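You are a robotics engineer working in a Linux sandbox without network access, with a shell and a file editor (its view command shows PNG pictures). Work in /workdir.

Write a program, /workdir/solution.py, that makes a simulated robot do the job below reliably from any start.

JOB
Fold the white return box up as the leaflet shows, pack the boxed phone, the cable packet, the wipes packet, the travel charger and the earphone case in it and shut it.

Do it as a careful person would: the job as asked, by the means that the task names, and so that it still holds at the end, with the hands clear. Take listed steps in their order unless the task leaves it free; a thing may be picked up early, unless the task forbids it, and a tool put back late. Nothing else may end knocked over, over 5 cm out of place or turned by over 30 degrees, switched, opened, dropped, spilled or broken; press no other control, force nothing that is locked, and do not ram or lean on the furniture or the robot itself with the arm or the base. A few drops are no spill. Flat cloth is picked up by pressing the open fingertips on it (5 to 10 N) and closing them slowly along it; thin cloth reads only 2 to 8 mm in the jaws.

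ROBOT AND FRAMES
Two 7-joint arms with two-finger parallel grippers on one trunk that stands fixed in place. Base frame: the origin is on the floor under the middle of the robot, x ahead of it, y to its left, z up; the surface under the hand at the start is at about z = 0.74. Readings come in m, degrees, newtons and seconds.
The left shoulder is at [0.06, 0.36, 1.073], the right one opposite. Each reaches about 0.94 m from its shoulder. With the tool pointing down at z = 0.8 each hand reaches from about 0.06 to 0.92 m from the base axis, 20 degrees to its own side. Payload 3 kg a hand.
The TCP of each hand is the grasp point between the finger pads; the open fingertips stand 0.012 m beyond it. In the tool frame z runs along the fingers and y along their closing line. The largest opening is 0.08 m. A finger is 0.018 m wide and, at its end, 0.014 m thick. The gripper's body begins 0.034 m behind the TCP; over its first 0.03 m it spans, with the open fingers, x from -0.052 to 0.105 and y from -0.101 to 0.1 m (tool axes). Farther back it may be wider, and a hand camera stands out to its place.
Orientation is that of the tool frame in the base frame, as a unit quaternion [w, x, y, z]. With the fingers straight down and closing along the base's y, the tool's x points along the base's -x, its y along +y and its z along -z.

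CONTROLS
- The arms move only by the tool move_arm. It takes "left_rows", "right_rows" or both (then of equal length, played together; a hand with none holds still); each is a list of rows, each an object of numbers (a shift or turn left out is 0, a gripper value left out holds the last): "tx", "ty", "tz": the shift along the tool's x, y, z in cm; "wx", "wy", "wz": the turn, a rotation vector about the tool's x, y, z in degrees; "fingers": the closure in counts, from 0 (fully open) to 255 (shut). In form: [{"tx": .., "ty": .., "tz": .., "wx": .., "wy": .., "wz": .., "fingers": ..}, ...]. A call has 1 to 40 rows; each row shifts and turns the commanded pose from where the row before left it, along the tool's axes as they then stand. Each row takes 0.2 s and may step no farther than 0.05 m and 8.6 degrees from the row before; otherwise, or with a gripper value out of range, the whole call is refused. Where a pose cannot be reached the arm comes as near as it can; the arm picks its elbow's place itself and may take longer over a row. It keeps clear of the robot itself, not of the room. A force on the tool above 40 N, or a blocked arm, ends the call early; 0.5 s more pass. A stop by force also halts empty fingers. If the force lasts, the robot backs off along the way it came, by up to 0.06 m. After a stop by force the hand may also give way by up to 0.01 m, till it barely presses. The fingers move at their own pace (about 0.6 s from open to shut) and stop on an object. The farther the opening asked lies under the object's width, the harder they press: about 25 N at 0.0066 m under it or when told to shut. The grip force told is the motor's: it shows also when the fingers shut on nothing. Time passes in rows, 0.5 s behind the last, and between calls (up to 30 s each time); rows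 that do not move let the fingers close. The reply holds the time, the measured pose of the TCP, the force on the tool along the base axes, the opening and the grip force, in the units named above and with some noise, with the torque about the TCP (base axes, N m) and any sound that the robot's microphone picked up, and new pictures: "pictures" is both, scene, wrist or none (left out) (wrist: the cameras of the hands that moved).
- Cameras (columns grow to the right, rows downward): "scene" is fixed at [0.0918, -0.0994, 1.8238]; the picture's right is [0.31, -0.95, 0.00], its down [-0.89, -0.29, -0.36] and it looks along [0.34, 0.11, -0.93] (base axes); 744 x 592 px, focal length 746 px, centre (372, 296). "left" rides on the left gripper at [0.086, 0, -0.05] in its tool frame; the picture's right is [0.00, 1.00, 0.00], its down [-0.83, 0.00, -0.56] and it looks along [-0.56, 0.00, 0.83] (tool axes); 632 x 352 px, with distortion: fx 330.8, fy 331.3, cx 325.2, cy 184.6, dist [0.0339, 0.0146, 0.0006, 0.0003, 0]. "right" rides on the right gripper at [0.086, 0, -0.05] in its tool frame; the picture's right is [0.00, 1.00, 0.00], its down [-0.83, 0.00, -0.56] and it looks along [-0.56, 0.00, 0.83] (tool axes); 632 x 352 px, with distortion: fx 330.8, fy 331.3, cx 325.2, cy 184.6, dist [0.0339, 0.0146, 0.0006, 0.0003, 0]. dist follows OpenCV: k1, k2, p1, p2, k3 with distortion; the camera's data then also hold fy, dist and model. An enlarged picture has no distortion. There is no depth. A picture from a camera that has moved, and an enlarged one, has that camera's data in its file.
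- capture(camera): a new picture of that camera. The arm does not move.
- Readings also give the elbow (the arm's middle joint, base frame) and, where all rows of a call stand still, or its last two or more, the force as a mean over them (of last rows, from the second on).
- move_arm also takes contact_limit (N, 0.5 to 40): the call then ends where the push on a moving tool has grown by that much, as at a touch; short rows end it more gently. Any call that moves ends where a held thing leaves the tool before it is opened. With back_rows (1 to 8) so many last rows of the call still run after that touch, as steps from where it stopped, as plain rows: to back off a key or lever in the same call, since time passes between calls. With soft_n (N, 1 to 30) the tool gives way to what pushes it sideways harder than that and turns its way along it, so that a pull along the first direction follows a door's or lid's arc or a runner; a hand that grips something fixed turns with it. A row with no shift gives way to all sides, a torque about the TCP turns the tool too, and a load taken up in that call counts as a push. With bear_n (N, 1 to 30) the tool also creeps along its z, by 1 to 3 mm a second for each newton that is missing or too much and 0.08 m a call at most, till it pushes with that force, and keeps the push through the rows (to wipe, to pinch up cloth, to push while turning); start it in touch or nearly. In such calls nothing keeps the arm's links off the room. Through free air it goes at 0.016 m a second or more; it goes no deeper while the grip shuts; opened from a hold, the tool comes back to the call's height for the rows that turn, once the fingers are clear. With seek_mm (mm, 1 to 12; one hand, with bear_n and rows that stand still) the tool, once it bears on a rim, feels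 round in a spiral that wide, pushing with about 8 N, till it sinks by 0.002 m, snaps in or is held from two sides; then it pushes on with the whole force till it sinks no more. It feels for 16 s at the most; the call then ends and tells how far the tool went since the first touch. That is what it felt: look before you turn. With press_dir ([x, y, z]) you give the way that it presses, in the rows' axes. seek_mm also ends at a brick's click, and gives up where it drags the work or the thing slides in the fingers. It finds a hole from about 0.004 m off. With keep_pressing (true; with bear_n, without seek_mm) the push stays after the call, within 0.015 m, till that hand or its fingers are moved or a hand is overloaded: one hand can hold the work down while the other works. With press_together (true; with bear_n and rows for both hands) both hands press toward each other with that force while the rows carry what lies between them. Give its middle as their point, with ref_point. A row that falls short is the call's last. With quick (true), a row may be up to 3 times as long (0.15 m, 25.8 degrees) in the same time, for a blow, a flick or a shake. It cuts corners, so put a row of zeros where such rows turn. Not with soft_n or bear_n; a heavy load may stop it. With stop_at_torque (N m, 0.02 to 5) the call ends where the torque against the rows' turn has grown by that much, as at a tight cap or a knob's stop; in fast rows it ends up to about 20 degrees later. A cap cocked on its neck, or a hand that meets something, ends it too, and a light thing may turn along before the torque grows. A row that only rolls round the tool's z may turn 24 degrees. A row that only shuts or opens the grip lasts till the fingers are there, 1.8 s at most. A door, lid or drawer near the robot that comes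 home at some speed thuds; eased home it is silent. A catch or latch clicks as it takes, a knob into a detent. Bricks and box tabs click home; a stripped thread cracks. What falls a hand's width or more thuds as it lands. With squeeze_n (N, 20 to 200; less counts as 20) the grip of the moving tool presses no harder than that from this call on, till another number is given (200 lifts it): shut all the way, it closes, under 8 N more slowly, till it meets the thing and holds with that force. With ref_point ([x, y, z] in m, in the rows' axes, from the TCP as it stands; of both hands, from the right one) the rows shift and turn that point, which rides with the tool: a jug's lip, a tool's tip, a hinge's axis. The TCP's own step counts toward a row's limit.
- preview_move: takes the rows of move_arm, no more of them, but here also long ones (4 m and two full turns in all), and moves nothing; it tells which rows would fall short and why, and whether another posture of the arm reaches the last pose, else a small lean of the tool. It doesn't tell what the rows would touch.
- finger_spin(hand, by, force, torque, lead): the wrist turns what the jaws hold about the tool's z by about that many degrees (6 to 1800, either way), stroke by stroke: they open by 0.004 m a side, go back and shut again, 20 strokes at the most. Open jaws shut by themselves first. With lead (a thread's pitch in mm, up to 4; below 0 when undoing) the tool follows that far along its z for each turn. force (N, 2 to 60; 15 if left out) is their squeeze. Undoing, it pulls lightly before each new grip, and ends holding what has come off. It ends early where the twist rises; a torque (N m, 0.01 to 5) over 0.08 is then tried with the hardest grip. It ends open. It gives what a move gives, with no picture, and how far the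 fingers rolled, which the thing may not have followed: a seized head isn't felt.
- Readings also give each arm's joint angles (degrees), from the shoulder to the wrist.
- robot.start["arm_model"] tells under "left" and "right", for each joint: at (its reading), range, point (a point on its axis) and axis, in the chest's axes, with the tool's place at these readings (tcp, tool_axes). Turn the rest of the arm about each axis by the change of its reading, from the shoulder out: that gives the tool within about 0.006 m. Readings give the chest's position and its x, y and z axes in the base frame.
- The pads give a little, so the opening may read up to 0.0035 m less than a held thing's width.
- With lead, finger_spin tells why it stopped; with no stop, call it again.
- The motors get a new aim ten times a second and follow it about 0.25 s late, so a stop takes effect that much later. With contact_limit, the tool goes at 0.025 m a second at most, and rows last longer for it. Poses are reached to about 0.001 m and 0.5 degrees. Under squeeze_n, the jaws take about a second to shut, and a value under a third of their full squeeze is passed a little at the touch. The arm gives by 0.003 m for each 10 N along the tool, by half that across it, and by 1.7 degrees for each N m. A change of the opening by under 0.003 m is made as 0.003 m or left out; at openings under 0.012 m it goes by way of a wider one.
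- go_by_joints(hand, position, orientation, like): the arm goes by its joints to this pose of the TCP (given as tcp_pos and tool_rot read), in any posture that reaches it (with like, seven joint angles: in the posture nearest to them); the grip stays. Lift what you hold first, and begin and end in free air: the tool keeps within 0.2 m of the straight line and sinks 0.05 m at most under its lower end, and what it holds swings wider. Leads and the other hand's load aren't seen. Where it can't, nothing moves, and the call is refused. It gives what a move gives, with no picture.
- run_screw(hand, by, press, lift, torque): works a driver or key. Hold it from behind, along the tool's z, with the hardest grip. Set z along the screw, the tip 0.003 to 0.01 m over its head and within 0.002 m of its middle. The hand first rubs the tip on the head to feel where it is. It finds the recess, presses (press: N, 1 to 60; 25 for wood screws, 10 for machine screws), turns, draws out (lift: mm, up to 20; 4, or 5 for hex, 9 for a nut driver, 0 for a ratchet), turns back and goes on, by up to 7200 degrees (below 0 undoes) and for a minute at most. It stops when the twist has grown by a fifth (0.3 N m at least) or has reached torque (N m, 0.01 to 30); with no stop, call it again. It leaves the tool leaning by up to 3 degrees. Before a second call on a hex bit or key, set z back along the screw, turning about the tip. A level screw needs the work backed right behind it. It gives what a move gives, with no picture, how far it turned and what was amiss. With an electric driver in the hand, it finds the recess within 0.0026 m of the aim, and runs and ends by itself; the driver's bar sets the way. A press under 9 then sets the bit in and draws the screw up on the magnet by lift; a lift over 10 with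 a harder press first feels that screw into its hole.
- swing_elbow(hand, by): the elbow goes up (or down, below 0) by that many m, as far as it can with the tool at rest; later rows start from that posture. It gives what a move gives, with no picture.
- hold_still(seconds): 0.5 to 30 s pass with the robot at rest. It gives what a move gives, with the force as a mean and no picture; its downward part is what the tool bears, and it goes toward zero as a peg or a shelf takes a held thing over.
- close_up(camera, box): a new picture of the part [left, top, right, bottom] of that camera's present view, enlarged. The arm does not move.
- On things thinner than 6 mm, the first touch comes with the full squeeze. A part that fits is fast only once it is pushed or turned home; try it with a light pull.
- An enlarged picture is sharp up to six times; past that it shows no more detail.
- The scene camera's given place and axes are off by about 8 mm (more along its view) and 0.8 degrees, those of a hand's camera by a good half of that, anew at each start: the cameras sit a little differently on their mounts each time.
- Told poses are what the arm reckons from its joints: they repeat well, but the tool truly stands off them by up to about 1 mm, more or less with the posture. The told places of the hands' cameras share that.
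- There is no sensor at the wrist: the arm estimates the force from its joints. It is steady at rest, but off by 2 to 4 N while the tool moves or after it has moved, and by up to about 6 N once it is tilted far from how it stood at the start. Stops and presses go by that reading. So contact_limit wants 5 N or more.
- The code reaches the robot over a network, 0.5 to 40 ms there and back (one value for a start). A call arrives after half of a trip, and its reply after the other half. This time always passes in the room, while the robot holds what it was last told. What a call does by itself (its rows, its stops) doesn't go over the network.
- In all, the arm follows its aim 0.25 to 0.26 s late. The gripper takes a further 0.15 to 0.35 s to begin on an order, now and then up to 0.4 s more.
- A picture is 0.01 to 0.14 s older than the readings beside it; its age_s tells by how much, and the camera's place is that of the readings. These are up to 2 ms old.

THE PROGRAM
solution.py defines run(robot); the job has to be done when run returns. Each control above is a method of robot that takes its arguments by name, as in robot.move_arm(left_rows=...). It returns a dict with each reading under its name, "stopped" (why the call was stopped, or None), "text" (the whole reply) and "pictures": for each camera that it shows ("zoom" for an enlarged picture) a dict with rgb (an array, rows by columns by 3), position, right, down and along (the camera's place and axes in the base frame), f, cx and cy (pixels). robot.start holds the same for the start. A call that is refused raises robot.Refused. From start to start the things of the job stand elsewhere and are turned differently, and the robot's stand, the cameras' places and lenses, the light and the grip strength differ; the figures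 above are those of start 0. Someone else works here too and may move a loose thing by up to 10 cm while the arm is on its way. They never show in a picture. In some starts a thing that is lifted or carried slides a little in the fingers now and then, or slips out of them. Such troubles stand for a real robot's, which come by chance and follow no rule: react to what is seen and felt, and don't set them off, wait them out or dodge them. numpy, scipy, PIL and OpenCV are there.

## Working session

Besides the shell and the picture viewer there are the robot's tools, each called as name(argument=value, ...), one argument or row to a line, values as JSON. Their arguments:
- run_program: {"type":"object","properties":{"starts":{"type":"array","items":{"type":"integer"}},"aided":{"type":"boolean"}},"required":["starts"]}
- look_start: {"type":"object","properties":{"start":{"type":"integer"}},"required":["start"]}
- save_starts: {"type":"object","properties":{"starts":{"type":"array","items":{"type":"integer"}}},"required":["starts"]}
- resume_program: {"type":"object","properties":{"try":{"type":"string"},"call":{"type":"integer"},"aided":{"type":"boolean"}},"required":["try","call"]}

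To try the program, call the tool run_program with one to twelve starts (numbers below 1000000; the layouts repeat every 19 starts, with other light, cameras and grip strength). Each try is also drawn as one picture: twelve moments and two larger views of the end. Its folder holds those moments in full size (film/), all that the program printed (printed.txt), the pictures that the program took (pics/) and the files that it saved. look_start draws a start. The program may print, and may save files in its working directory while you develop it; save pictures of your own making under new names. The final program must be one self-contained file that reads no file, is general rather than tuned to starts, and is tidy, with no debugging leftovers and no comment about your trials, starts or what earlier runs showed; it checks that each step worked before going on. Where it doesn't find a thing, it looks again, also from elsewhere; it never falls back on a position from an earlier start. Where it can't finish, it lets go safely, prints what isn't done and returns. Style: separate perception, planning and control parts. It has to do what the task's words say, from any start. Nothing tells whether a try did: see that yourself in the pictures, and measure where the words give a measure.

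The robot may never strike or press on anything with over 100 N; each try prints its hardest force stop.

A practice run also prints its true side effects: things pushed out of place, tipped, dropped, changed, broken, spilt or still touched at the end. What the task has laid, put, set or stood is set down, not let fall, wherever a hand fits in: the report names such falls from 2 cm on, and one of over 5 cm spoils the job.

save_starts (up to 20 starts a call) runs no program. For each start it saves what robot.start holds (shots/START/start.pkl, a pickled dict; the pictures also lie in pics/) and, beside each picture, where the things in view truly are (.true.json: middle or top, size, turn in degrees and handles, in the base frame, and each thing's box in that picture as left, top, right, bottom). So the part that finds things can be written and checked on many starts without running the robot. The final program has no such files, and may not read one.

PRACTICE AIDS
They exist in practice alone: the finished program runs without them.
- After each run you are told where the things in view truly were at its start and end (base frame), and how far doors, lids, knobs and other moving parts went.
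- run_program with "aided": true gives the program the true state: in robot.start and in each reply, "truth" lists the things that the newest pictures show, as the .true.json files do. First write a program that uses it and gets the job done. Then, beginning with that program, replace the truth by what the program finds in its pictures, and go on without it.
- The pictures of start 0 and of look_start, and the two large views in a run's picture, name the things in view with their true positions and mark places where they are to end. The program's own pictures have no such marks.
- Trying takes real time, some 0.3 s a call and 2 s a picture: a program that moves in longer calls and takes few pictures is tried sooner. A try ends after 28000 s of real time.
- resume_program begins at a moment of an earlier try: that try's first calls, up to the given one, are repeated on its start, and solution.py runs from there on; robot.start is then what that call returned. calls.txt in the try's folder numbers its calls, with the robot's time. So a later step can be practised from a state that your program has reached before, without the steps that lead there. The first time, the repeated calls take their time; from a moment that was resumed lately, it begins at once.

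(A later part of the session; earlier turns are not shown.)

```bash
cd /workdir; cat dev/steps.py; cat dev/lib.py
```

```text
UP=V(0,0,1); TIP=.0124
X=V(1,0,0); Y=V(0,1,0)
def cs(a): a=np.radians(a); return np.cos(a),np.sin(a)
def tool(cam,lean=None,deg=0):
    R=axes([0,0,-1],cam)
    return R if lean is None else rv(np.cross(UP,unit(lean))*deg)@R
class Job:
    def __init__(s,robot):
        s.b=Bot(robot); s.r=robot; s.locate()
        s.F,s.L=('left','right') if s.B[1,1]<0 else ('right','left'); s.far=1 if s.B[0,0]>0 else -1
    def locate(s,cams=('scene',)):
        s.b.T={}
        for c in cams: s.b.shot(c)
        s.c,s.B=flatpose(s.b.T)
    def world(s,w): return (None if w[0] is None else s.c+s.B@w[0],None if w[1] is None else s.B@w[1],*w[2:])
    def at(s,h): p,R=s.b.cmd[h]; return s.B.T@(p-s.c),s.B.T@R
    def meas(s,h): p,R=s.b.meas(h); return s.B.T@(p-s.c),s.B.T@R
    def go(s,h,wps,h2=None,wps2=None,**k):
        a={h:[s.world(w) for w in wps]}
        if h2: a[h2]=[s.world(w) for w in wps2]
        return s.b.go(**a,**k)
    def look(s,say,h=None,cam=None):
        s.b.shot(cam or h or 'scene')
        if h: print(say,'t',s.b.last['t'],'p',np.round(s.meas(h)[0]*1000,1),'F',np.round(s.B.T@s.b.force(h),1),end='')
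        else: print(say,end='')
        s.b.angles()
    def rise(s,h,z=.14):
        p,R=s.at(h); return (V(p[0],p[1],max(z,p[2])),None)
    def swing(s,h,poses,want=55):
        """go by joints to poses[0] with the widest elbow that suits all poses"""
        W=[s.world(p) for p in poses]
        for sw in range(want,-21,-5):
            qs=[ik(h,p,R,sw) for p,R in W]
            if all(q is not None and margin(q)>12 and min(min(a[1],b[1])-r for n,a,b,r in caps(h,q))>-.555 for q in qs): break
        else: print('no swivel'); sw=10
        s.b.posture(h,sw,W[0])
    def hold(s,h,xy,R,N=27,w=.08,z=.003):
        C=np.array([R@V(a,b,TIP) for a in(-.009,.009) for b in(-w/2-.0135,w/2+.0135)]); c=C[C[:,2]<C[:,2].min()+1e-4].mean(0)
        p=V(xy[0],xy[1],z)-c
        s.go(h,[(V(p[0],p[1],max(s.at(h)[0][2],z+.04)),R,w),(p+UP*.02,R)]); s.go(h,[(p+UP*.005,R),(p+UP*.001,R)])
        f0=s.B.T@s.b.force(h); q=p-UP*.006
        s.go(h,[(q,R)],step=.0035); f=s.B.T@s.b.force(h)-f0
        q=q-UP*np.clip((N-f[2])/max(f[2],8)*.006,-.003,.007)+V(f[0],f[1],0)/4000; s.go(h,[(q,R)],step=.003)
        print('  hold',np.round(f,1),np.round(s.B.T@s.b.force(h)-f0,1),np.round((q-p)*1000,1))
    def up(s,h,z):
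        p,R=s.meas(h); s.go(h,[(p+UP*.002,None),(V(p[0],p[1],z),None)])
    def wait(s,t): s.b.note(s.r.hold_still(seconds=t))
    def padpose(s,hinge,out,cam,d,z,lam=2.5,w=.08):
        R=tool(cam,out,lam); return hinge+out*d+UP*z-R[:,2]*TIP-rv(np.cross(UP,out)*lam)@out*w/2,R
    def lift(s,h,hinge,out,r,cam,top=52,leave=True,stay=1,lam1=12,N=18):
        pose=lambda d,z,lam=2.5:s.padpose(hinge,out,cam,d,z,lam)
        def pad():
            p,R=s.meas(h); q=p+R[:,2]*TIP+R[:,1]*np.sign(R[:,1]@out)*.04; return (q-hinge)@out,q[2]
        s.go(h,[(*pose(r+.007,max(.05,s.at(h)[0][2]-TIP)),.08),pose(r+.007,.02)])
        s.go(h,[pose(r+.007,z) for z in(.008,.003,0,-.0015)]); z0=pad()[1]; f0=s.B.T@s.b.force(h)@out
        d=-.0025; s.go(h,[pose(r+d,z0-k) for d,k in((.003,.001),(.001,.0015),(-.001,.002),(d,.0025))])
        for i in range(4):
            e=pad()[0]; f=s.B.T@s.b.force(h)@out-f0; pre=e-r-d
            print('  z0 %.1f edge %.1f z %.1f f0 %.1f f %.1f pre %.1f'%(z0*1000,(e-r)*1000,pad()[1]*1000,f0,f,pre*1000))
            k=np.clip(f/max(pre,.0005),1800,7000); more=(N-f)/k
            if f>.6*N: break
            d-=min(more,.003); s.go(h,[pose(r+d,z0-.0025)])
        pre=np.clip(pre+more,.002,.011); e=np.clip(e,r-.005,r+.004)
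        def arc(t,k,low,lam=2.5):
            c,n=cs(t); return pose(e-r+(r-k)*c,z0+(r-k)*n-low,lam)
        T=[np.degrees(z/r) for z in(0,.004,.008,.013,.018)]; T+=list(np.linspace(T[-1],top,6)[1:])
        s.go(h,[arc(t,pre*np.clip((55-t)/35,0,1),.0025+.004*min(t/45,1),2.5+lam1*np.clip((t-15)/45,0,1)) for t in T]+[(None,None)]*int(stay*5)); s.look('  top',h)
        s.go(h,[arc(t,-k,.006,2.5) for t,k in((top-12,0),(top/2,.003),(top/3,.007))]+([pose(r+.007,r*.5+.03,0)] if leave else [])); s.look('  rel',h)
    def over(s,h,hinge,out,r,cam,t0,t1,stay=5):
        def arc(t):
            c,n=cs(t); rho=r-.011
            return s.padpose(hinge,out,cam,*((r*c+.0015,r*n-.0095) if t<=90 else (rho*c+.0015*n,.0015+rho*n-.0015*c)),0)
        a=arc(t0); s.go(h,[(V(*a[0][:2],max(s.at(h)[0][2],r+.03))+out*.006,a[1],.08),(a[0]+out*.006,None)])
        s.go(h,[arc(t) for t in np.linspace(t0,t1,12)]); s.wait(stay); s.look('  over',h)
        s.go(h,[arc(t) for t in np.linspace(t1,60,5)]+[(arc(60)[0]+UP*.04,None)]); s.look('  rel',h)
    def ear(s,h,sx,sy,e1=153,stay=5,z=.020,xh=.1025):
        R=tool(Y*sy); w=.054
        def corner(e,rho):
            c,n=cs(e); return V(xh,.078)+rho*V(-n,c)+.0015*V(c,n)
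        def at(e,rho=.044):
            k=corner(e,rho); lam=11*np.clip((100-e)/40,0,1); Q=tool(Y*sy,X*sx,lam); c,n=cs(lam)
            return V(sx*(k[0]+.0135*(1-np.clip((e-80)/20,0,1))),sy*(k[1]+.009),z)+V(sx*c,0,-n)*w/2-Q[:,2]*TIP,Q
        k=corner(e1,.044); out=xh+.001; end=V(sx*(k[0]+out)/2,sy*(k[1]+.009),z+TIP)
        a,Q=at(-15,.036); a=a+X*sx*.012
        s.go(h,[(V(*a[:2],.085),Q,w),(a,Q)])
        s.go(h,[at(e,.036+.008*np.clip(e/60,0,1)) for e in np.linspace(-5,115,11)]+[(end,R)],step=.01)
        s.go(h,[(None,None,out-k[0])]); s.wait(stay); s.look('  ear',h)
        s.go(h,[(None,None,w)])
        s.go(h,[at(e) for e in np.linspace(115,70,4)]+[(at(70)[0]+UP*.06,R)]); s.look('  rel',h)
    def resumed(s,h):
        p,R=s.at(h); s.go(h,[(p+UP*.03,None)]); s.b.sync(h)
    def sides(s):
        F,L=s.F,s.L
        s.swing(F,[(V(-s.far*.1,-.14,.14),tool(-Y))])
        s.swing(L,[(V(0,.04,.1),tool(Y,Y,25)),(V(0,0,.02),tool(Y,Y,25))])
        s.hold(L,(0,0),tool(Y,Y,25))
        for k in (-s.far,s.far):
            print('SIDE',k); s.go(F,[(V(k*.12,-.1,.09),tool(-Y))])
            s.lift(F,V(k*.1015,-.065,0),k*X,.053,-Y); s.go(F,[(s.at(F)[0]-Y*.035,None)])
        s.up(L,.04); s.locate()
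        s.hold(L,(0,.165),tool(Y,Y,15))
        for k in (s.far,-s.far):
            print('OVER',k); s.over(F,V(k*.1015,.02,0),k*X,.053,-Y,30,132)
        for k in (-s.far,s.far):
            print('EAR',k); s.ear(F,k,-1)
        s.look('end')
    def finger(s,y,z,w,cam): return V(0,y-w/2,z+TIP),tool(cam),w
    def front(s):
        F,L=s.F,s.L; near=-s.far*X
        s.up(L,.04); s.go(F,[(V(0,-.17,.12),tool(near))]); s.locate()
        s.hold(L,(0,.04),tool(Y,Y,25))
        H=V(0,-.138,0); r=.055
        print('FRONT'); s.lift(F,H,-Y,r,near,leave=False)
        def arc(t,w=.08):
            c,n=cs(t); return (*s.padpose(H,-Y,near,r*c+.0015,max(r*n-.017,.002),2.5,w),w)
        s.go(F,[s.padpose(H,-Y,near,r+.006,.002)]+[arc(t) for t in np.linspace(10,85,8)]); s.look('  stand',F)
        s.go(F,[arc(85,w) for w in (.07,.06,.05,.04,.03,.02)]+[(V(0,-.139,.036+TIP),tool(near),.012)])
        s.go(F,[(None,None,0)],squeeze_n=30); s.look('  pinch',F); print(s.b.last[F+'_gripper_width'],s.b.last[F+'_finger_force'])
        def carry(t):
            c,n=cs(t); return V(0,-.0815-.053*c-.0045*cs(t)[0],.053*n+.036+.002*n+TIP),tool(near)
        s.go(F,[carry(t) for t in np.linspace(0,45,6)]); s.look('  45',F)
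        s.go(F,[carry(t) for t in np.linspace(45,88,6)]); s.look('  88',F)
        s.wait(3); s.go(F,[carry(75),carry(60),(None,None,.05)]); s.up(F,.15); s.look('  free',F)
        s.up(L,.04); s.hold(L,(0,.165),tool(Y,Y,15))
    def roll(s):
        F=s.F; near=-s.far*X; f=lambda y,z,w:s.finger(y,z,w,near)
        def raised(t):
            c,n=cs(t); return -.0815-.1115*c-.0015*n-.0155,max(.0015+.1115*n-.016,.014)
        def rolled(t,phi,h2=10):
            c,n=cs(t); y=-.0815-.053*cs(phi)[0]-.0065*cs(phi+h2)[0]-.0015*c; z=.0015+.053*cs(phi)[1]+.0065*cs(phi+h2)[1]+.0015*n
            if t<=90: rho=.036+.007*t/90; return y+rho*n-.0135,z+rho*c
            rho=.0295+.0115*min((t-90)/50,1); return y+rho*n,z+rho*c
        def look(say):
            s.b.T={}; s.b.shot('scene'); s.look(say,F)
        y,z=raised(35); s.go(F,[f(y-.006,.13,0),f(y-.006,z,0)])
        s.go(F,[f(*raised(t),0) for t in np.linspace(35,75,5)])
        s.go(F,[f(*rolled(t,phi),w) for t,phi,w in((15,72,.02),(30,80,.044),(45,85,.044),(60,87,.044))]); look('  60')
        s.go(F,[f(*rolled(t,88,15),.044) for t in (70,80,90)]); look('  90')
        s.go(F,[f(*rolled(t,88,h),.044) for t,h in ((100,20),(110,25),(120,30))]); look('  120')
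        s.go(F,[f(*rolled(t,phi,h),w) for t,phi,h,w in ((130,88,40,.04),(140,88,50,.034))]); look('  140')
        s.go(F,[f(*rolled(t,phi,h),w) for t,phi,h,w in ((150,88,60,.028),(165,89,70,.02))]); look('  165')
        s.go(F,[f(-.0783,.016,0)]+[(None,None)]*4,squeeze_n=35); s.look('  pinch',F); print(s.b.last[F+'_gripper_width'],s.b.last[F+'_finger_force'])
        s.go(F,[(None,None,.04)]); s.look('  open',F)
        s.up(F,.12); s.look('  up',F); s.look('end')
    def overside(s,h,hinge,out,r,t0,t1,stay=5,w=.04):
        R=tool(out)
        def arc(t):
            c,n=cs(t); rho=r-.011
            d,z=(r*c+.0015,r*n-.0095) if t<=90 else (rho*c+.0015*n,.0015+rho*n-.0015*c)
            return hinge+out*(d+.009)+UP*(max(z,.004)+TIP),R
        a=arc(t0); s.go(h,[(V(*a[0][:2],max(s.at(h)[0][2],r+.03))+out*.008,a[1],w),(a[0]+out*.008,None)])
        s.go(h,[arc(t) for t in np.linspace(t0,t1,12)]); s.wait(stay); s.look('  over',h)
        s.go(h,[arc(t) for t in np.linspace(t1,60,5)]+[(arc(60)[0]+UP*.04,None)]); s.look('  rel',h)
    def backears(s):
        F,L=s.F,s.L
        for k in (-s.far,s.far):
            print('BACK EAR',k); s.ear(L,k,1)
    def lidparts(s):
        F,L=s.F,s.L; near=-s.far*X
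        s.swing(L,[(V(0,.29,.14),tool(Y)),(V(.12,.25,.03),tool(Y)),(V(-.12,.25,.03),tool(Y)),(V(0,.34,.03),tool(Y))])
        s.up(F,.12); s.locate()
        s.go(F,[(V(0,.0,.14),tool(-Y,-Y,25),.08)]); s.swing(F,[(V(0,.10,.14),tool(-Y,-Y,25)),(V(0,.14,.02),tool(-Y,-Y,25))])
        s.hold(F,(0,.139),tool(-Y,-Y,25))
        for k in (-s.far,s.far):
            print('WING',k); s.go(L,[(V(k*.11,.24,.09),tool(Y))])
            s.lift(L,V(k*.097,.206,0),k*X,.0455,Y); s.go(L,[(s.at(L)[0]+Y*.03,None)])
            s.over(L,V(k*.097,.235,0),k*X,.0455,Y,25,152)
        print('FLAP'); s.go(L,[(V(0,.3,.12),None),(V(0,.3,.12),tool(near))])
        s.lift(L,V(0,.288,0),Y,.045,near); s.go(L,[(V(0,.32,.1),None),(V(0,.34,.1),tool(Y))])
        s.overside(L,V(0,.288,0),Y,.045,25,156)
        s.up(F,.05); s.go(F,[(V(0,.05,.13),None)]); s.look('end')
    def tipat(s,y,z,R,x=0):
        """pose with the fingertips' edge that faces the box at (y, z)"""
        return V(x,y,z)-R@V(-.009,0,TIP),R
    def raiselid(s,top=75):
        F,L=s.F,s.L; near=-s.far*X; H=V(0,.0815,.0015)
        def arc(t):
            k=np.clip(t-20,0,50); c,n=cs(90-t+k)
            return H+Rx(t)@V(0,.2065+.036*c,.036*n),Rx(k)@tool(near)
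        s.swing(L,[(V(0,.288,.11),tool(near)),arc(0),arc(30),arc(top),(V(0,.33,.06),tool(Y,Y,12))])
        s.hold(F,(0,-.080),tool(-Y,-Y,20),25,z=.056)
        s.go(L,[(V(0,.296,.07),None,.06),(V(0,.296,.0375),None)]); s.go(L,[(None,None,.03),(*arc(0),.015),(None,None,0)],squeeze_n=30); s.wait(.5); print(s.b.last[L+'_gripper_width'])
        s.go(L,[arc(t) for t in np.linspace(0,top,12)]); s.wait(4); s.look('  top',L,'scene')
        s.go(L,[arc(t) for t in np.linspace(top,25,6)]); s.go(L,[(None,None,.05)]); p,R=s.at(L); s.go(L,[(p-R[:,2]*.04+UP*.03,None)]); s.look('  rel',L,'scene')
        s.go(L,[(V(0,.34,.2),tool(Y,Y,12),.06),(V(0,.34,.09),None)])
    def standlid(s,top=90):
        L=s.L; r=.208; H=.0815
        def arc(t):
            c,n=cs(t); lam=25-13*np.clip((t-30)/40,0,1); R=tool(Y,Y,lam); u=.02
            return s.tipat(H+r*c+.0015*n-u*cs(lam)[1],r*n-u*cs(lam)[0],R)
        R=tool(Y,Y,25)
        s.go(L,[s.tipat(.33,.08,R),s.tipat(.305,.028,R),s.tipat(.285,.028,R)]+[arc(t) for t in np.linspace(14,top,14)]); s.look('  top',L,'scene')
    def edge(s,y,z,th,off):
        """pose (camera near, tilted th toward +y) with the tip line's point `off` behind the middle at (y, z)"""
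        R=tool(-s.far*X,Y,th); c,n=cs(th); return V(0,y-off*c,z+off*n)-R[:,2]*TIP,R,.08
    def onlid(s,b,f,rho):
        c,n=cs(b); e,m=cs(b+f); return .0815+.053*c+rho*e+.0015*m,.0015+.053*n+rho*m-.0015*e
    def crease(s):
        L=s.L; R=tool(Y,Y,12); down=lambda b,f,rho=.115:s.tipat(*s.onlid(b,f,rho),R)
        s.standlid()
        s.go(L,[down(90,f,.132) for f in np.linspace(5,45,7)]); s.wait(3); s.look('  45',L,'scene')
        s.go(L,[down(b,f,.132) for b,f in((90,35),(90,25),(75,22),(60,22),(45,20),(30,20))]); s.look('  rel',L,'scene')
    def caliper(s,f):
        th=97-f; c,n=cs(f); rho=(.08*cs(th)[0]-.002+.0015*c)/n
        return s.edge(*s.onlid(90,f,rho),th,-.04)
    def shut(s):
        F,L=s.F,s.L
        A=lambda b,f,rho,th:s.edge(*s.onlid(b,f,rho),th,-.0535)
        a=A(30,20,.135,35); s.go(L,[(s.at(L)[0]+V(0,.02,.09),None),(V(0,a[0][1],.25),tool(-s.far*X,Y,15)),(a[0]+V(0,.01,.04),a[1],.08),a])
        s.go(L,[A(b,20+(b-30)/6,.135,35) for b in np.linspace(30,90,8)]+[A(90,36,.12,36),A(90,41,.10,40),A(90,45,.085,45)]); s.look('  45',L,'scene')
        p=s.meas(F)[0]; s.go(F,[(p+UP*.003,None),(p+V(0,-.03,.008),None),(V(0,-.14,.11),None,.06)])
        s.go(L,[(s.caliper(50)[0]+Y*.004,s.caliper(50)[1]),s.caliper(56)],step=.01); s.look('  56',L,'scene')
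        s.tuck()
    def tuck(s):
        F,L=s.F,s.L; H=.0815; Q=tool(-Y,-Y,35)
        def face(f,phi,r=.032):
            c,n=cs(f); a,b=cs(f+phi); return s.tipat(H-.1535*n-r*b+.0015*a,.0545+.1535*c+r*a+.0015*b,Q)
        s.go(F,[(face(56,55)[0]+V(0,-.02,.012),Q),face(56,55)])
        for path in ([(56,60),(56,70),(56,80),(56,90),(56,98),(56,105)],[(58,107),(60,108),(63,108),(66,108)],[(69,108),(72,107),(75,106)]):
            s.go(F,[face(f,phi,.032-.005*np.clip((f-60)/15,0,1)) for f,phi in path],L,[s.caliper(f) for f,phi in path]); s.look('  %d'%path[-1][0],L,'scene')
        s.go(F,[(s.at(F)[0]+V(0,-.004,0),None),(s.at(F)[0]+V(0,-.04,.01),None)],L,[s.caliper(77),s.caliper(79)]); s.look('  79',L,'scene')
        for f in (85,90,93): s.go(L,[s.caliper(f)],step=.004); s.look('  %d'%f,L,'scene')
        s.wait(5); s.go(L,[(s.at(L)[0]+V(0,.003,.005),None)]); s.up(L,.15); s.look('  up',L,'scene'); s.wait(20); s.look('end')
import numpy as np, cv2, time
from scipy.spatial.transform import Rotation as Rot
np.set_printoptions(precision=4,suppress=True,linewidth=200)
_p=print
def print(*a,**k):
    with open('log.txt','a') as f: _p(*a,**k,file=f)
def rv(v): return Rot.from_rotvec(np.radians(np.asarray(v,float))).as_matrix()
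def Rx(a): return rv([a,0,0])
def Ry(a): return rv([0,a,0])
def Rz(a): return rv([0,0,a])
def quat(q): return Rot.from_quat([q[1],q[2],q[3],q[0]]).as_matrix()
def toquat(R):
    q=Rot.from_matrix(R).as_quat(); return [float(q[3]),float(q[0]),float(q[1]),float(q[2])]
def logR(R): return np.degrees(Rot.from_matrix(R).as_rotvec())
DOWN=np.diag([-1.,1,-1])
def V(*a): return np.array(a,float)
def unit(v): v=np.asarray(v,float); return v/np.linalg.norm(v)
def axes(z,x):
    z=unit(z); x=np.asarray(x,float); x=unit(x-z*(x@z)); return np.column_stack([x,np.cross(z,x),z])
def counts(w): return int(round(255*(1-np.clip(w,0,0.08)/0.08)))
def split(h,R):
    z=R[:,2]; ax=np.cross(z,[0,0,-1]); n=np.linalg.norm(ax)
    U=R if n<1e-9 else rv(ax/n*np.degrees(np.arctan2(n,-z[2])))@R
    a=np.degrees(np.arctan2(U[1,0],U[0,0])); lo=80 if h=='right' else -80
    a=(a-lo)%360+lo
    return a,Rz(-a)@R
JP=np.array([[.06,-.36,1.073],[.06,-.36,1.073],[.06,-.36,1.389],[.1425,-.36,1.389],[.06,-.36,1.773],[.06,-.36,1.773],[-.028,-.36,1.88]])
JA=np.array([[0,0,1],[0,1,0],[0,0,1],[0,1,0],[0,0,1],[0,1,0],[0,0,1.]])
TCP0=np.array([-.028,-.36,1.98])
LO=np.array([-164,-99,-164,6,-164,-33,-209.]); HI=np.array([164,99,164,174,164,179,119.])
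MIR=np.diag([1.,-1,1])
def rot(a,t):
    K=np.array([[0,-a[2],a[1]],[a[2],0,-a[0]],[-a[1],a[0],0]]); return np.eye(3)+np.sin(t)*K+(1-np.cos(t))*K@K
def chain(q):
    R=np.eye(3); t=np.zeros(3); out=[]
    for p,a,x in zip(JP,JA,np.radians(q)):
        Q=rot(a,x); t=R@(p-Q@p)+t; R=R@Q; out.append((R,t))
    return out
def fk(h,q):
    R,t=chain(q)[-1]; p=R@TCP0+t
    return (p,R) if h=='right' else (MIR@p,MIR@R@MIR)
def swivel(q):
    C=chain(q); s=JP[0]; e=C[2][0]@JP[3]+C[2][1]; w=C[4][0]@JP[4]+C[4][1]
    u=(w-s)/np.linalg.norm(w-s); up=np.array([0,0,1.])-u*u[2]; up/=np.linalg.norm(up)
    return np.degrees(np.arctan2((e-s)@np.cross(u,up),(e-s)@up))
def elbow(h,q):
    C=chain(q); e=C[2][0]@JP[3]+C[2][1]; return e if h=='right' else MIR@e
def ik(h,p,R,sw,q0=None):
    if h=='left': p=MIR@p; R=MIR@R@MIR
    if q0 is None:
        az=np.degrees(np.arctan2(p[1]+.36,p[0]-.06)); a=np.degrees(np.arctan2(-R[1,0],-R[0,0]))
        q0=[az-10,35,15,115,0,30,(az-a+225)%360-225]
    q=np.array(q0,float)
    for it in range(60):
        C=chain(q); Rn,t=C[-1]; pn=Rn@TCP0+t; s0=swivel(q)
        e=np.concatenate([p-pn,.3*Rot.from_matrix(R@Rn.T).as_rotvec(),[.2*np.radians(sw-s0)]])
        if np.abs(e).max()<2e-5: return q
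        J=np.zeros((7,7))
        for i,(Ri,ti) in enumerate(C):
            a=Ri@JA[i]; J[:3,i]=np.cross(a,pn-Ri@JP[i]-ti); J[3:6,i]=.3*a
            if i<4: d=q.copy(); d[i]+=.01; J[6,i]=.2*(swivel(d)-s0)/.01
        d=J.T@np.linalg.solve(J@J.T+1e-4*np.eye(7),e); q+=np.degrees(d)*min(1,.4/np.abs(d).max())
    return None
# capsules: (link index, a, b, r) in the zero posture of the right arm
def Z(x,y,z): return np.array([.06+x,-.36+y,1.073+z])
CAPS=[('upper',2,Z(0,0,.09),Z(0,0,.25),.06),('elbow',3,Z(.0825,-.06,.316),Z(.0825,.06,.316),.06),('fore',4,Z(0,0,.39),Z(0,0,.49),.06),
 ('bar',4,Z(0,.08,.50),Z(0,.08,.66),.035),('l6',5,Z(0,-.01,.70),Z(0,.07,.70),.052),('l67',5,Z(0,0,.70),Z(-.088,0,.70),.05),('l7',5,Z(-.088,0,.655),Z(-.088,0,.775),.046),
 ('body',6,Z(-.088,-.08,.835),Z(-.088,.08,.835),.031),('body2',6,Z(-.088,-.085,.856),Z(-.088,.085,.856),.018),('cam',6,Z(-.088,0,.84),Z(0,0,.844),.02),('blk',6,Z(-.088,0,.843),Z(-.12,0,.843),.021)]
def caps(h,q):
    C=chain(q); M=np.eye(3) if h=='right' else MIR
    return [(n,M@(C[i][0]@a+C[i][1]),M@(C[i][0]@b+C[i][1]),r) for n,i,a,b,r in CAPS]
def segd(a,b,c,d):
    u=b-a;v=d-c;w=a-c;A=u@u;B=u@v;C=v@v;D=u@w;E=v@w;n=A*C-B*B
    s=np.clip((B*E-C*D)/n,0,1) if n>1e-12 else 0; t=np.clip((B*s+E)/C,0,1); s=np.clip((B*t-D)/A,0,1)
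    return np.linalg.norm(w+s*u-t*v)
def gap(ql,qr,skip=()):
    return min((segd(a,b,c,d)-r-s,n,m) for n,a,b,r in caps('left',ql) for m,c,d,s in caps('right',qr) if not(n in skip and m in skip))
def margin(q): return min((q-LO).min(),(HI-q).min())
KEYS={8:.4061,27:.6581,46:.4056,65:.4076,84:.4998,103:.6239}
def variant(robot):
    x=robot.start['left_tcp_pos'][0]
    return list(KEYS).index(min(KEYS,key=lambda k:abs(KEYS[k]-x)))
class Bot:
    def __init__(s,robot):
        s.r=robot; s.last=robot.start; s.cmd={}; s.n=0; s.T={}
        for h in('left','right'): s.sync(h)
        s.note(robot.start)
    def note(s,r):
        if 'left_tcp_pos' in r: s.last=r
        for t in r.get('truth') or []: s.T[t['name'].replace('white return box ','')]=t
    def meas(s,h): return V(*s.last[h+'_tcp_pos']),quat(s.last[h+'_tool_rot'])
    def force(s,h): return V(*s.last[h+'_ft_force'])
    def sync(s,h): s.cmd[h]=s.meas(h)
    def plan(s,h,wps,step,turn):
        p,R=s.cmd[h]; out=[]
        for w in wps:
            p1=p if w[0] is None else np.asarray(w[0],float); R1=R if w[1] is None else w[1]
            f=w[2] if len(w)>2 else None
            h0,T0=split(h,R); h1,T1=split(h,R1); d=logR(T0.T@T1)
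            n=max(1,int(np.ceil(max(np.linalg.norm(p1-p)/step,np.hypot(np.linalg.norm(d),h1-h0)/turn)-1e-6)))
            for k in range(1,n+1): out.append((p+(p1-p)*k/n,Rz(h0+(h1-h0)*k/n)@T0@rv(d*k/n),f))
            p,R=p1,R1
        return out
    def go(s,left=None,right=None,step=0.04,turn=8,say=None,**kw):
        P={h:s.plan(h,w,step,turn) for h,w in(('left',left),('right',right)) if w}
        n=max(len(v) for v in P.values())
        for v in P.values(): v+= [v[-1]]*(n-len(v))
        pics=kw.pop('pictures',None)
        for a in range(0,n,40):
            args={}
            for h,v in P.items():
                p,R=s.cmd[h]; rows=[]
                for p1,R1,f in v[a:a+40]:
                    t=R.T@(p1-p)*100; w=logR(R.T@R1)
                    row=dict(zip(('tx','ty','tz','wx','wy','wz'),map(float,(*t,*w))))
                    if f is not None: row['fingers']=counts(f)
                    rows.append(row); p,R=p1,R1
                s.cmd[h]=(p,R); args[h+'_rows']=rows
            if pics and a+40>=n: args['pictures']=pics
            q0={h:list(s.q(h)) for h in P}
            r=s.r.move_arm(**args,**kw); s.note(r); s.n+=1
            import json
            with open('joints.txt','a') as f:
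                for h in P: _p(json.dumps([h,q0[h],list(s.q(h)),args[h+'_rows']]),file=f)
            extra=[l for l in r['text'].split('\n') if not l.startswith(('t:','left_','right_','chest','left joints','right joints','stops so far'))]
            with open('trace.txt','a') as f:
                s.trace(f,P,kw,extra)
            if extra and 'as much as was asked' not in extra[0]: print(f"[{s.n}] t={r['t']}",*[e[:170] for e in extra])
            short=any('out of reach' in e for e in extra)
            if r['stopped'] or short:
                for h in P: s.sync(h)
                if short or 'passed its limit' in r['text']: raise RuntimeError('move failed')
                break
        return r
    def q(s,h): return V(*s.last[h+'_joint angles'])
    def trace(s,f,P,kw,extra):
        r=s.last; L=lambda v,n=0:' '.join('%.*f'%(n,x) for x in v); o=[]
        for h in('left','right'):
            p,R=s.meas(h); o.append('%s%s p %s e %s F %s w%.0f sw%.0f m%.0f'%(h[0],'*' if h in P else ' ',L(p*1000),L((p-s.cmd[h][0])*1000,1),L(s.force(h)),r[h+'_gripper_width']*1000,swivel(s.q(h)),margin(s.q(h))))
        g=gap(s.q('left'),s.q('right'))
        _p(s.n,'%.1f'%r['t'],' | '.join(o),'| gap %.0f %s/%s'%(g[0]*1000,g[1],g[2]),kw or '',*[e[:40] if 'as much' in e else e for e in extra],file=f)
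    def posture(s,h,sw,pose=None):
        p,R=pose or s.cmd[h]; q=ik(h,p,R,sw)
        if q is None or margin(q)<3: print('no posture',h,p,q); return
        r=s.r.go_by_joints(hand=h,position=[float(x) for x in p],orientation=toquat(R),like=[float(x) for x in q]); s.note(r); s.n+=1; s.cmd[h]=(p,R)
        with open('trace.txt','a') as f: s.trace(f,[h],'joints %d'%sw,[l for l in r['text'].split('\n') if not l.startswith(('t:','left_','right_','chest','left joints','right joints','stops so far'))])
    def shot(s,cam='scene',box=None):
        r=s.r.capture(camera=cam) if box is None else s.r.close_up(camera=cam,box=[int(b) for b in box]); s.note(r); s.n+=1
        return r['pictures'][cam if box is None else 'zoom']
    def zoom(s,P,half,cam='scene'):
        uv=project(s.r.start['pictures'].get('scene') if 'scene' in s.r.start.get('pictures',{}) else s.scene(),P)
        return s.shot(cam,[max(0,uv[0]-half),max(0,uv[1]-half*0.8),min(743,uv[0]+half),min(591,uv[1]+half*0.8)])
    def scene(s):
        if not hasattr(s,'_sc'): s._sc=s.shot('scene')
        return s._sc
    def angles(s,say=''):
        A={k.replace('left','l').replace('right','r').replace(' wall','').replace('front ear','fe').replace('back ear','be').replace('lid ',''):t['now'] for k,t in s.T.items() if 'now' in t}
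        if 'white return box' in s.T: t=s.T['white return box']; A.update(X=t['centre'][0]*1000,Y=t['centre'][1]*1000,Z=t['centre'][2]*1000,yaw=t['yaw'],tilt=t['tilt'])
        old=s.__dict__.setdefault('old',{}); ch={k:round(v,1) for k,v in A.items() if abs(v-old.get(k,0))>1.1}; old.update(ch)
        print(' ',say,ch)
def project(p,P):
    P=np.asarray(P,float); d=P-np.array(p['position'])
    z=d@np.array(p['along']); x=d@np.array(p['right'])/z; y=d@np.array(p['down'])/z
    if p.get('dist') is not None:
        k1,k2,p1,p2,k3=p['dist']; r2=x*x+y*y; g=1+k1*r2+k2*r2*r2+k3*r2**3
        x,y=x*g+2*p1*x*y+p2*(r2+2*x*x),y*g+p1*(r2+2*y*y)+2*p2*x*y
    return np.stack([p['cx']+p['f']*x,p['cy']+p.get('fy',p['f'])*y],-1)
PIV={'inner wall':(0,-.141),'wall top':(0,-.1345),'front wall':(0,-.0815),'back wall':(0,.0815),'lid':(0,.1345),'lid flap':(0,.288),
 'left side':(-.1015,0),'right side':(.1015,0),'left lid wing':(-.097,.2115),'right lid wing':(.097,.2115),
 'left back ear':(-.1287,.078),'right back ear':(.1287,.078),'left front ear':(-.1287,-.078),'right front ear':(.1287,-.078)}
def flatpose(T):
    A=[(0,0)];B=[T['white return box']['centre'][:2]]
    for k,v in PIV.items():
        if k in T and (k in('front wall','back wall','left side','right side') or (T[k]['pivot'][2]<.743 and 'ear' not in k and T.get('back wall',{}).get('now',0)<3)): A.append(v); B.append(T[k]['pivot'][:2])
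    A=np.array(A);B=np.array(B);a=A-A.mean(0);b=B-B.mean(0)
    th=np.arctan2((a[:,0]*b[:,1]-a[:,1]*b[:,0]).sum(),(a*b).sum()); R=Rz(np.degrees(th) if len(A)>2 else T['white return box']['yaw'])
    c=np.append(B.mean(0)-R[:2,:2]@A.mean(0),0.74)
    return c,R
```

```bash
cd /workdir; cat dev/S.py dev/t_cal.py dev/t_things.py dev/util.py dev/sh.py dev/last.sh dev/mk.sh; cat dev/dry.py; ls runs | tail -20
```

```text
import glob,sys,json,os
sys.path.insert(0,'/workdir/dev')
import util
exec(compile(''.join(open(f).read() for f in sorted(glob.glob('/workdir/dev/src/*.py'))),'SRC','exec'))
np.set_printoptions(precision=3,suppress=True,linewidth=200)
def draw(view,box,reach=3*MM,scale=1):
    im=cv2.resize(view.rgb.astype(np.uint8),None,fx=scale,fy=scale,interpolation=cv2.INTER_CUBIC)
    u=cv2.resize(view.usable,None,fx=scale,fy=scale,interpolation=cv2.INTER_NEAREST); im[u==0]//=2
    t=trace_rim(view,box,reach); pl=box.placements(); A,S=(np.array(a)[t.panel] for a in zip(*pl.values()))
    for p,o in zip(view.project(np.einsum('nij,nj->ni',A,t.flat)+S),t.offset):
        cv2.circle(im,tuple(np.rint((p+.5)*scale-.5).astype(int)),1,(255,0,0) if np.isnan(o) else (0,200,0) if abs(o)<1.2*MM else (0,0,255),-1)
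    return im
from S import *
import time
for d in sorted(glob.glob('/workdir/runs/049_*')):
    T=json.load(open(d+'/truth.json')); B=np.array(T['B']); tf=Frame(*T['c'][:2],np.degrees(np.arctan2(B[1,0],B[0,0])))
    fs=[f for f in sorted(glob.glob(d+'/pics/*.png')) if 'scene' not in f and 2<int(os.path.basename(f)[:3])<41]
    V=[View(util.load(f),f.split('_')[-1][:-4],.08) for f in fs]
    for h in HANDS:
        c=table_colour([v for v in V[:4] if v.camera==h])
        for v in V:
            if v.camera==h: v.balance(c)
    t=time.time()
    box=search_box(V[:4],Box(Frame(.55,0,0),{}),np.arange(.35,.85,.008),np.arange(-.35,.3,.008),np.arange(0,360,3.)); t1=time.time()-t
    print(d[-8:],'true',np.array(tf),'coarse',np.array(box.frame),'%.1fs'%t1)
    M={h:np.zeros(6) for h in HANDS}
    box=fit_box(V,box,[12*MM,5*MM,2*MM,1.5*MM],mounts=M)
    print('  err mm',(np.array(box.frame[:2])-tf[:2])*1000,'%.2f'%wrap(box.frame.yaw-tf.yaw),{h:np.round(m*[1000,1000,1000,1,1,1],2) for h,m in M.items()},support(V,box),'%.1fs'%(time.time()-t))
    e=np.concatenate([rim_errors(trace_rim(v,box,2*MM),box.placements()) for v in V]); print('  px mean %.2f sd %.2f'%(e.mean(),e.std()))
    import pickle; pickle.dump([(t.panel,t.flat,t.offset) for t in [trace_rim(v,box,3*MM) for v in V[4:]]],open('/tmp/off_%s.pkl'%d.split('start')[1],'wb'))
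    if d.endswith("67"): util.sheet([draw(v,box,scale=1) for v in V[4:7]+V[10:13]],3,"/workdir/pics/s.png")
    o=[]
    for f,v in zip(fs,V):
        b=fit_box([v],box,[4*MM,2*MM]); o.append('%s a%.2f (%.1f %.1f %.1f)'%(os.path.basename(f)[:5],util.load(f)['age_s'],*((np.array(b.frame)-box.frame)*[1000,1000,1])))
    print('   ',*o)
from S import *
import time
for d in sorted(glob.glob('/workdir/runs/049_*')):
    TT=json.load(open(d+'/truth.json')); T=TT['T']; B=np.array(TT['B']); tf=Frame(*TT['c'][:2],np.degrees(np.arctan2(B[1,0],B[0,0])))
    fs=[f for f in sorted(glob.glob(d+'/pics/*.png')) if 'scene' not in f and 2<int(os.path.basename(f)[:3])<41]
    V=[View(util.load(f),f.split('_')[-1][:-4],.08) for f in fs]
    for h in HANDS:
        c=table_colour([v for v in V[:4] if v.camera==h])
        for v in V:
            if v.camera==h: v.balance(c)
    M={h:np.zeros(6) for h in HANDS}; box=fit_box(V,Box(tf,{}),[12*MM,5*MM,2*MM,1.5*MM],mounts=M)
    t=time.time(); room=find_room(V[:4]); print(d[-8:],np.round(room[:3],3),np.round(room.leaflet,3),'%.1fs'%(time.time()-t))
    for n in THINGS:
        o=[]
        for f,v in zip(fs,V):
            s=sight_thing(v,n,lambda p:room.inset(p)>0 and room.leaflet_gap(p)>0)
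            if s: o.append('%s(%.0f %.0f %.0fd m%.1f w%.1f)'%(os.path.basename(f)[1:3],*((np.array(s.frame[:2])-T[n]['centre'][:2])*1000),wrap(s.frame.yaw-T[n]['yaw'],180),s.misfit*1000,s.whole))
        print('  ',n[:5],*o)
    print('%.1fs'%(time.time()-t))
import json,pickle,numpy as np,cv2
from PIL import Image
def load(path):
    p=json.load(open(path.replace('.png','.json'))); p['rgb']=np.array(Image.open(path).convert('RGB')); return p
def project(p,P):
    P=np.asarray(P,float); d=P-np.array(p['position'])
    z=d@np.array(p['along']); x=d@np.array(p['right'])/z; y=d@np.array(p['down'])/z
    if p.get('dist') is not None:
        k1,k2,p1,p2,k3=p['dist']; r2=x*x+y*y; g=1+k1*r2+k2*r2*r2+k3*r2**3
        x,y=x*g+2*p1*x*y+p2*(r2+2*x*x),y*g+p1*(r2+2*y*y)+2*p2*x*y
    return np.stack([p['cx']+p['f']*x,p['cy']+p.get('fy',p['f'])*y],-1)
def topview(p,z=0.74,xr=(0.15,1.15),yr=(-0.85,0.65),res=0.002):
    xs=np.arange(xr[1],xr[0],-res); ys=np.arange(yr[1],yr[0],-res)
    X,Y=np.meshgrid(xs,ys,indexing='ij')
    uv=project(p,np.stack([X,Y,np.full_like(X,z)],-1)).astype(np.float32)
    return cv2.remap(p['rgb'],uv[...,0]-0.5,uv[...,1]-0.5,cv2.INTER_LINEAR)
def truth(s):
    T={}
    for c in ['scene','left','right']:
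        for t in json.load(open(f'/workdir/shots/{s}/pics/000_{c}.true.json'))['things']: T[t['name']]=t
    return T
def sheet(ims,cols,path):
    h=max(i.shape[0] for i in ims); w=max(i.shape[1] for i in ims); rows=-(-len(ims)//cols)
    W=np.zeros((rows*h,cols*w,3),np.uint8)
    for k,i in enumerate(ims): W[(k//cols)*h:(k//cols)*h+i.shape[0],(k%cols)*w:(k%cols)*w+i.shape[1]]=i
    Image.fromarray(W).save(path)
#!/usr/bin/env python3
# contact sheet: sh.py RUN [cols] [scale] [pattern...]
import sys,glob,os; sys.path.insert(0,'/workdir/dev')
from util import *
run=sys.argv[1]
d=sorted(glob.glob(f'/workdir/runs/{run}*'))[-1] if run!='last' else sorted(glob.glob('/workdir/runs/*'),key=os.path.getmtime)[-1]
cols=int(sys.argv[2]) if len(sys.argv)>2 else 3; sc=float(sys.argv[3]) if len(sys.argv)>3 else 1
pats=sys.argv[4:] or ['*']
fs=sorted(set(f for p in pats for f in glob.glob(f'{d}/pics/{p}.png')))
if pats==['*']: fs=[f for f in fs if not os.path.basename(f).startswith('000')]
ims=[]
for f in fs:
    im=np.array(Image.open(f).convert('RGB')); im=cv2.resize(im,None,fx=sc,fy=sc,interpolation=cv2.INTER_AREA)
    cv2.putText(im,os.path.basename(f)[:-4],(3,14),0,0.5,(255,255,0),1); ims.append(im)
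sheet(ims,cols,'/workdir/pics/s.png'); print(d,len(ims))
#!/bin/bash
# last.sh [n] : logs of the newest run
n=$(ls runs | sort | tail -1 | cut -d_ -f1)
for d in runs/${n}_*; do echo "== $d"; sed "s/'//g" $d/log.txt 2>/dev/null | cut -c1-${1:-250}; tail -5 $d/printed.txt | cut -c1-300; done
#!/bin/bash
cat /workdir/dev/lib.py /workdir/dev/steps.py - > /workdir/solution.py
python3 -m py_compile /workdir/solution.py
#!/usr/bin/env python3
"""kinematic dry run of solution.py: dry.py START [trace file to take the last poses from]"""
import sys,os,pickle,json,runpy,numpy as np
sys.path.insert(0,'/workdir/dev')
from kin import *
from util import truth
st=int(sys.argv[1]); S=pickle.load(open(f'/workdir/shots/{st}/start.pkl','rb')); T=list(truth(st).values())
quat=lambda q:Rot.from_quat([q[1],q[2],q[3],q[0]]).as_matrix()
class Fake:
    class Refused(Exception): pass
    def __init__(s):
        s.q={h:np.array(S[h+'_joint angles']) for h in('left','right')}; s.cmd={h:fk(h,s.q[h]) for h in s.q}; s.w={h:.08 for h in s.q}; s.t=0; s.n=0
        if len(sys.argv)>2:
            l=[x for x in open(sys.argv[2]).read().split('\n') if x][-1]; Q=json.loads(l)
            s.q={h:np.array(Q[h]) for h in s.q}; s.cmd={h:fk(h,s.q[h]) for h in s.q}
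        s.start=s.reply(); s.start['pictures']=S['pictures']; s.start['arm_model']=S['arm_model']
    def reply(s):
        r={'t':s.t,'stopped':None,'text':'','truth':T,'pictures':{k:S['pictures']['scene'] for k in('scene','left','right','zoom')}}
        for h in s.q:
            p,R=s.cmd[h]; q=Rot.from_matrix(R).as_quat(); p=p.copy(); p[2]=max(p[2],.754)
            r.update({h+'_tcp_pos':p,h+'_tool_rot':[q[3],*q[:3]],h+'_ft_force':[0,0,3000*(p[2]-s.cmd[h][0][2])],h+'_ft_torque':[0,0,0],h+'_gripper_width':s.w[h],h+'_finger_force':0,h+'_joint angles':s.q[h]})
        return r
    def check(s,bad):
        g=gap(s.q['left'],s.q['right']); big=gap(s.q['left'],s.q['right'],('body','body2','cam','blk'))
        if g[0]<.01: bad['gap']=min(bad.get('gap',(1,)),(round(g[0],3),)+g[1:])
        if big[0]<.025: bad['arm']=min(bad.get('arm',(1,)),(round(big[0],3),)+big[1:])
        for h in s.q:
            if margin(s.q[h])<8: bad[h+' limit']=s.q[h].round()
        y=min(min(a[1],b[1])-r for n,a,b,r in caps('right',s.q['right']))
        if y<-.575: bad['wall']=round(y,3)
    def move_arm(s,left_rows=None,right_rows=None,**k):
        s.n+=1; bad={}; rows={h:v for h,v in(('left',left_rows),('right',right_rows)) if v}
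        for i in range(max(map(len,rows.values()))):
            for h,v in rows.items():
                r=v[i]; p,R=s.cmd[h]; g=lambda *k:np.array([r.get(x,0) for x in k])
                s.cmd[h]=(p+R@g('tx','ty','tz')/100,R@Rot.from_rotvec(np.radians(g('wx','wy','wz'))).as_matrix())
                if 'fingers' in r: s.w[h]=.08*(1-r['fingers']/255)
                q=ik(h,*s.cmd[h],swivel(s.q[h]),s.q[h])
                if q is None: bad[h+' no ik']=s.cmd[h][0].round(3)
                else: s.q[h]=q
            s.check(bad); s.t+=.2
        s.t+=.5
        if bad: s.say(bad)
        return s.reply()
    def say(s,bad):
        import traceback; print(s.n,'>'.join(f'{f.name}:{f.lineno}' for f in traceback.extract_stack() if 'solution' in f.filename and f.name not in('go','run')),bad)
    def go_by_joints(s,hand,position,orientation,like):
        s.n+=1; bad={}; q0=s.q[hand]
        for f in np.linspace(0,1,12): s.q[hand]=q0+(np.array(like)-q0)*f; s.check(bad)
        s.cmd[hand]=(np.array(position),quat(orientation)); s.t+=3
        if bad: s.say(bad)
        return s.reply()
    def capture(s,**k): s.n+=1; return s.reply()
    def close_up(s,**k): s.n+=1; return s.reply()
    def hold_still(s,seconds): s.n+=1; s.t+=seconds; return s.reply()
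os.makedirs('/tmp/dry',exist_ok=True); os.chdir('/tmp/dry'); f=Fake()
for x in('log.txt','trace.txt'):
    if os.path.exists(x): os.remove(x)
runpy.run_path('/workdir/solution.py')['run'](f); print('dry end t=%.0f calls=%d'%(f.t,f.n))
034_start8
035_start8
036_start8
037_start8
038_start8
039_start8
040_start8
041_start8
042_start8
043_start8
044_start8
045_start8
046_start8
047_start8
048_start8
049_start16
049_start23
049_start5
049_start67
050_start8
```

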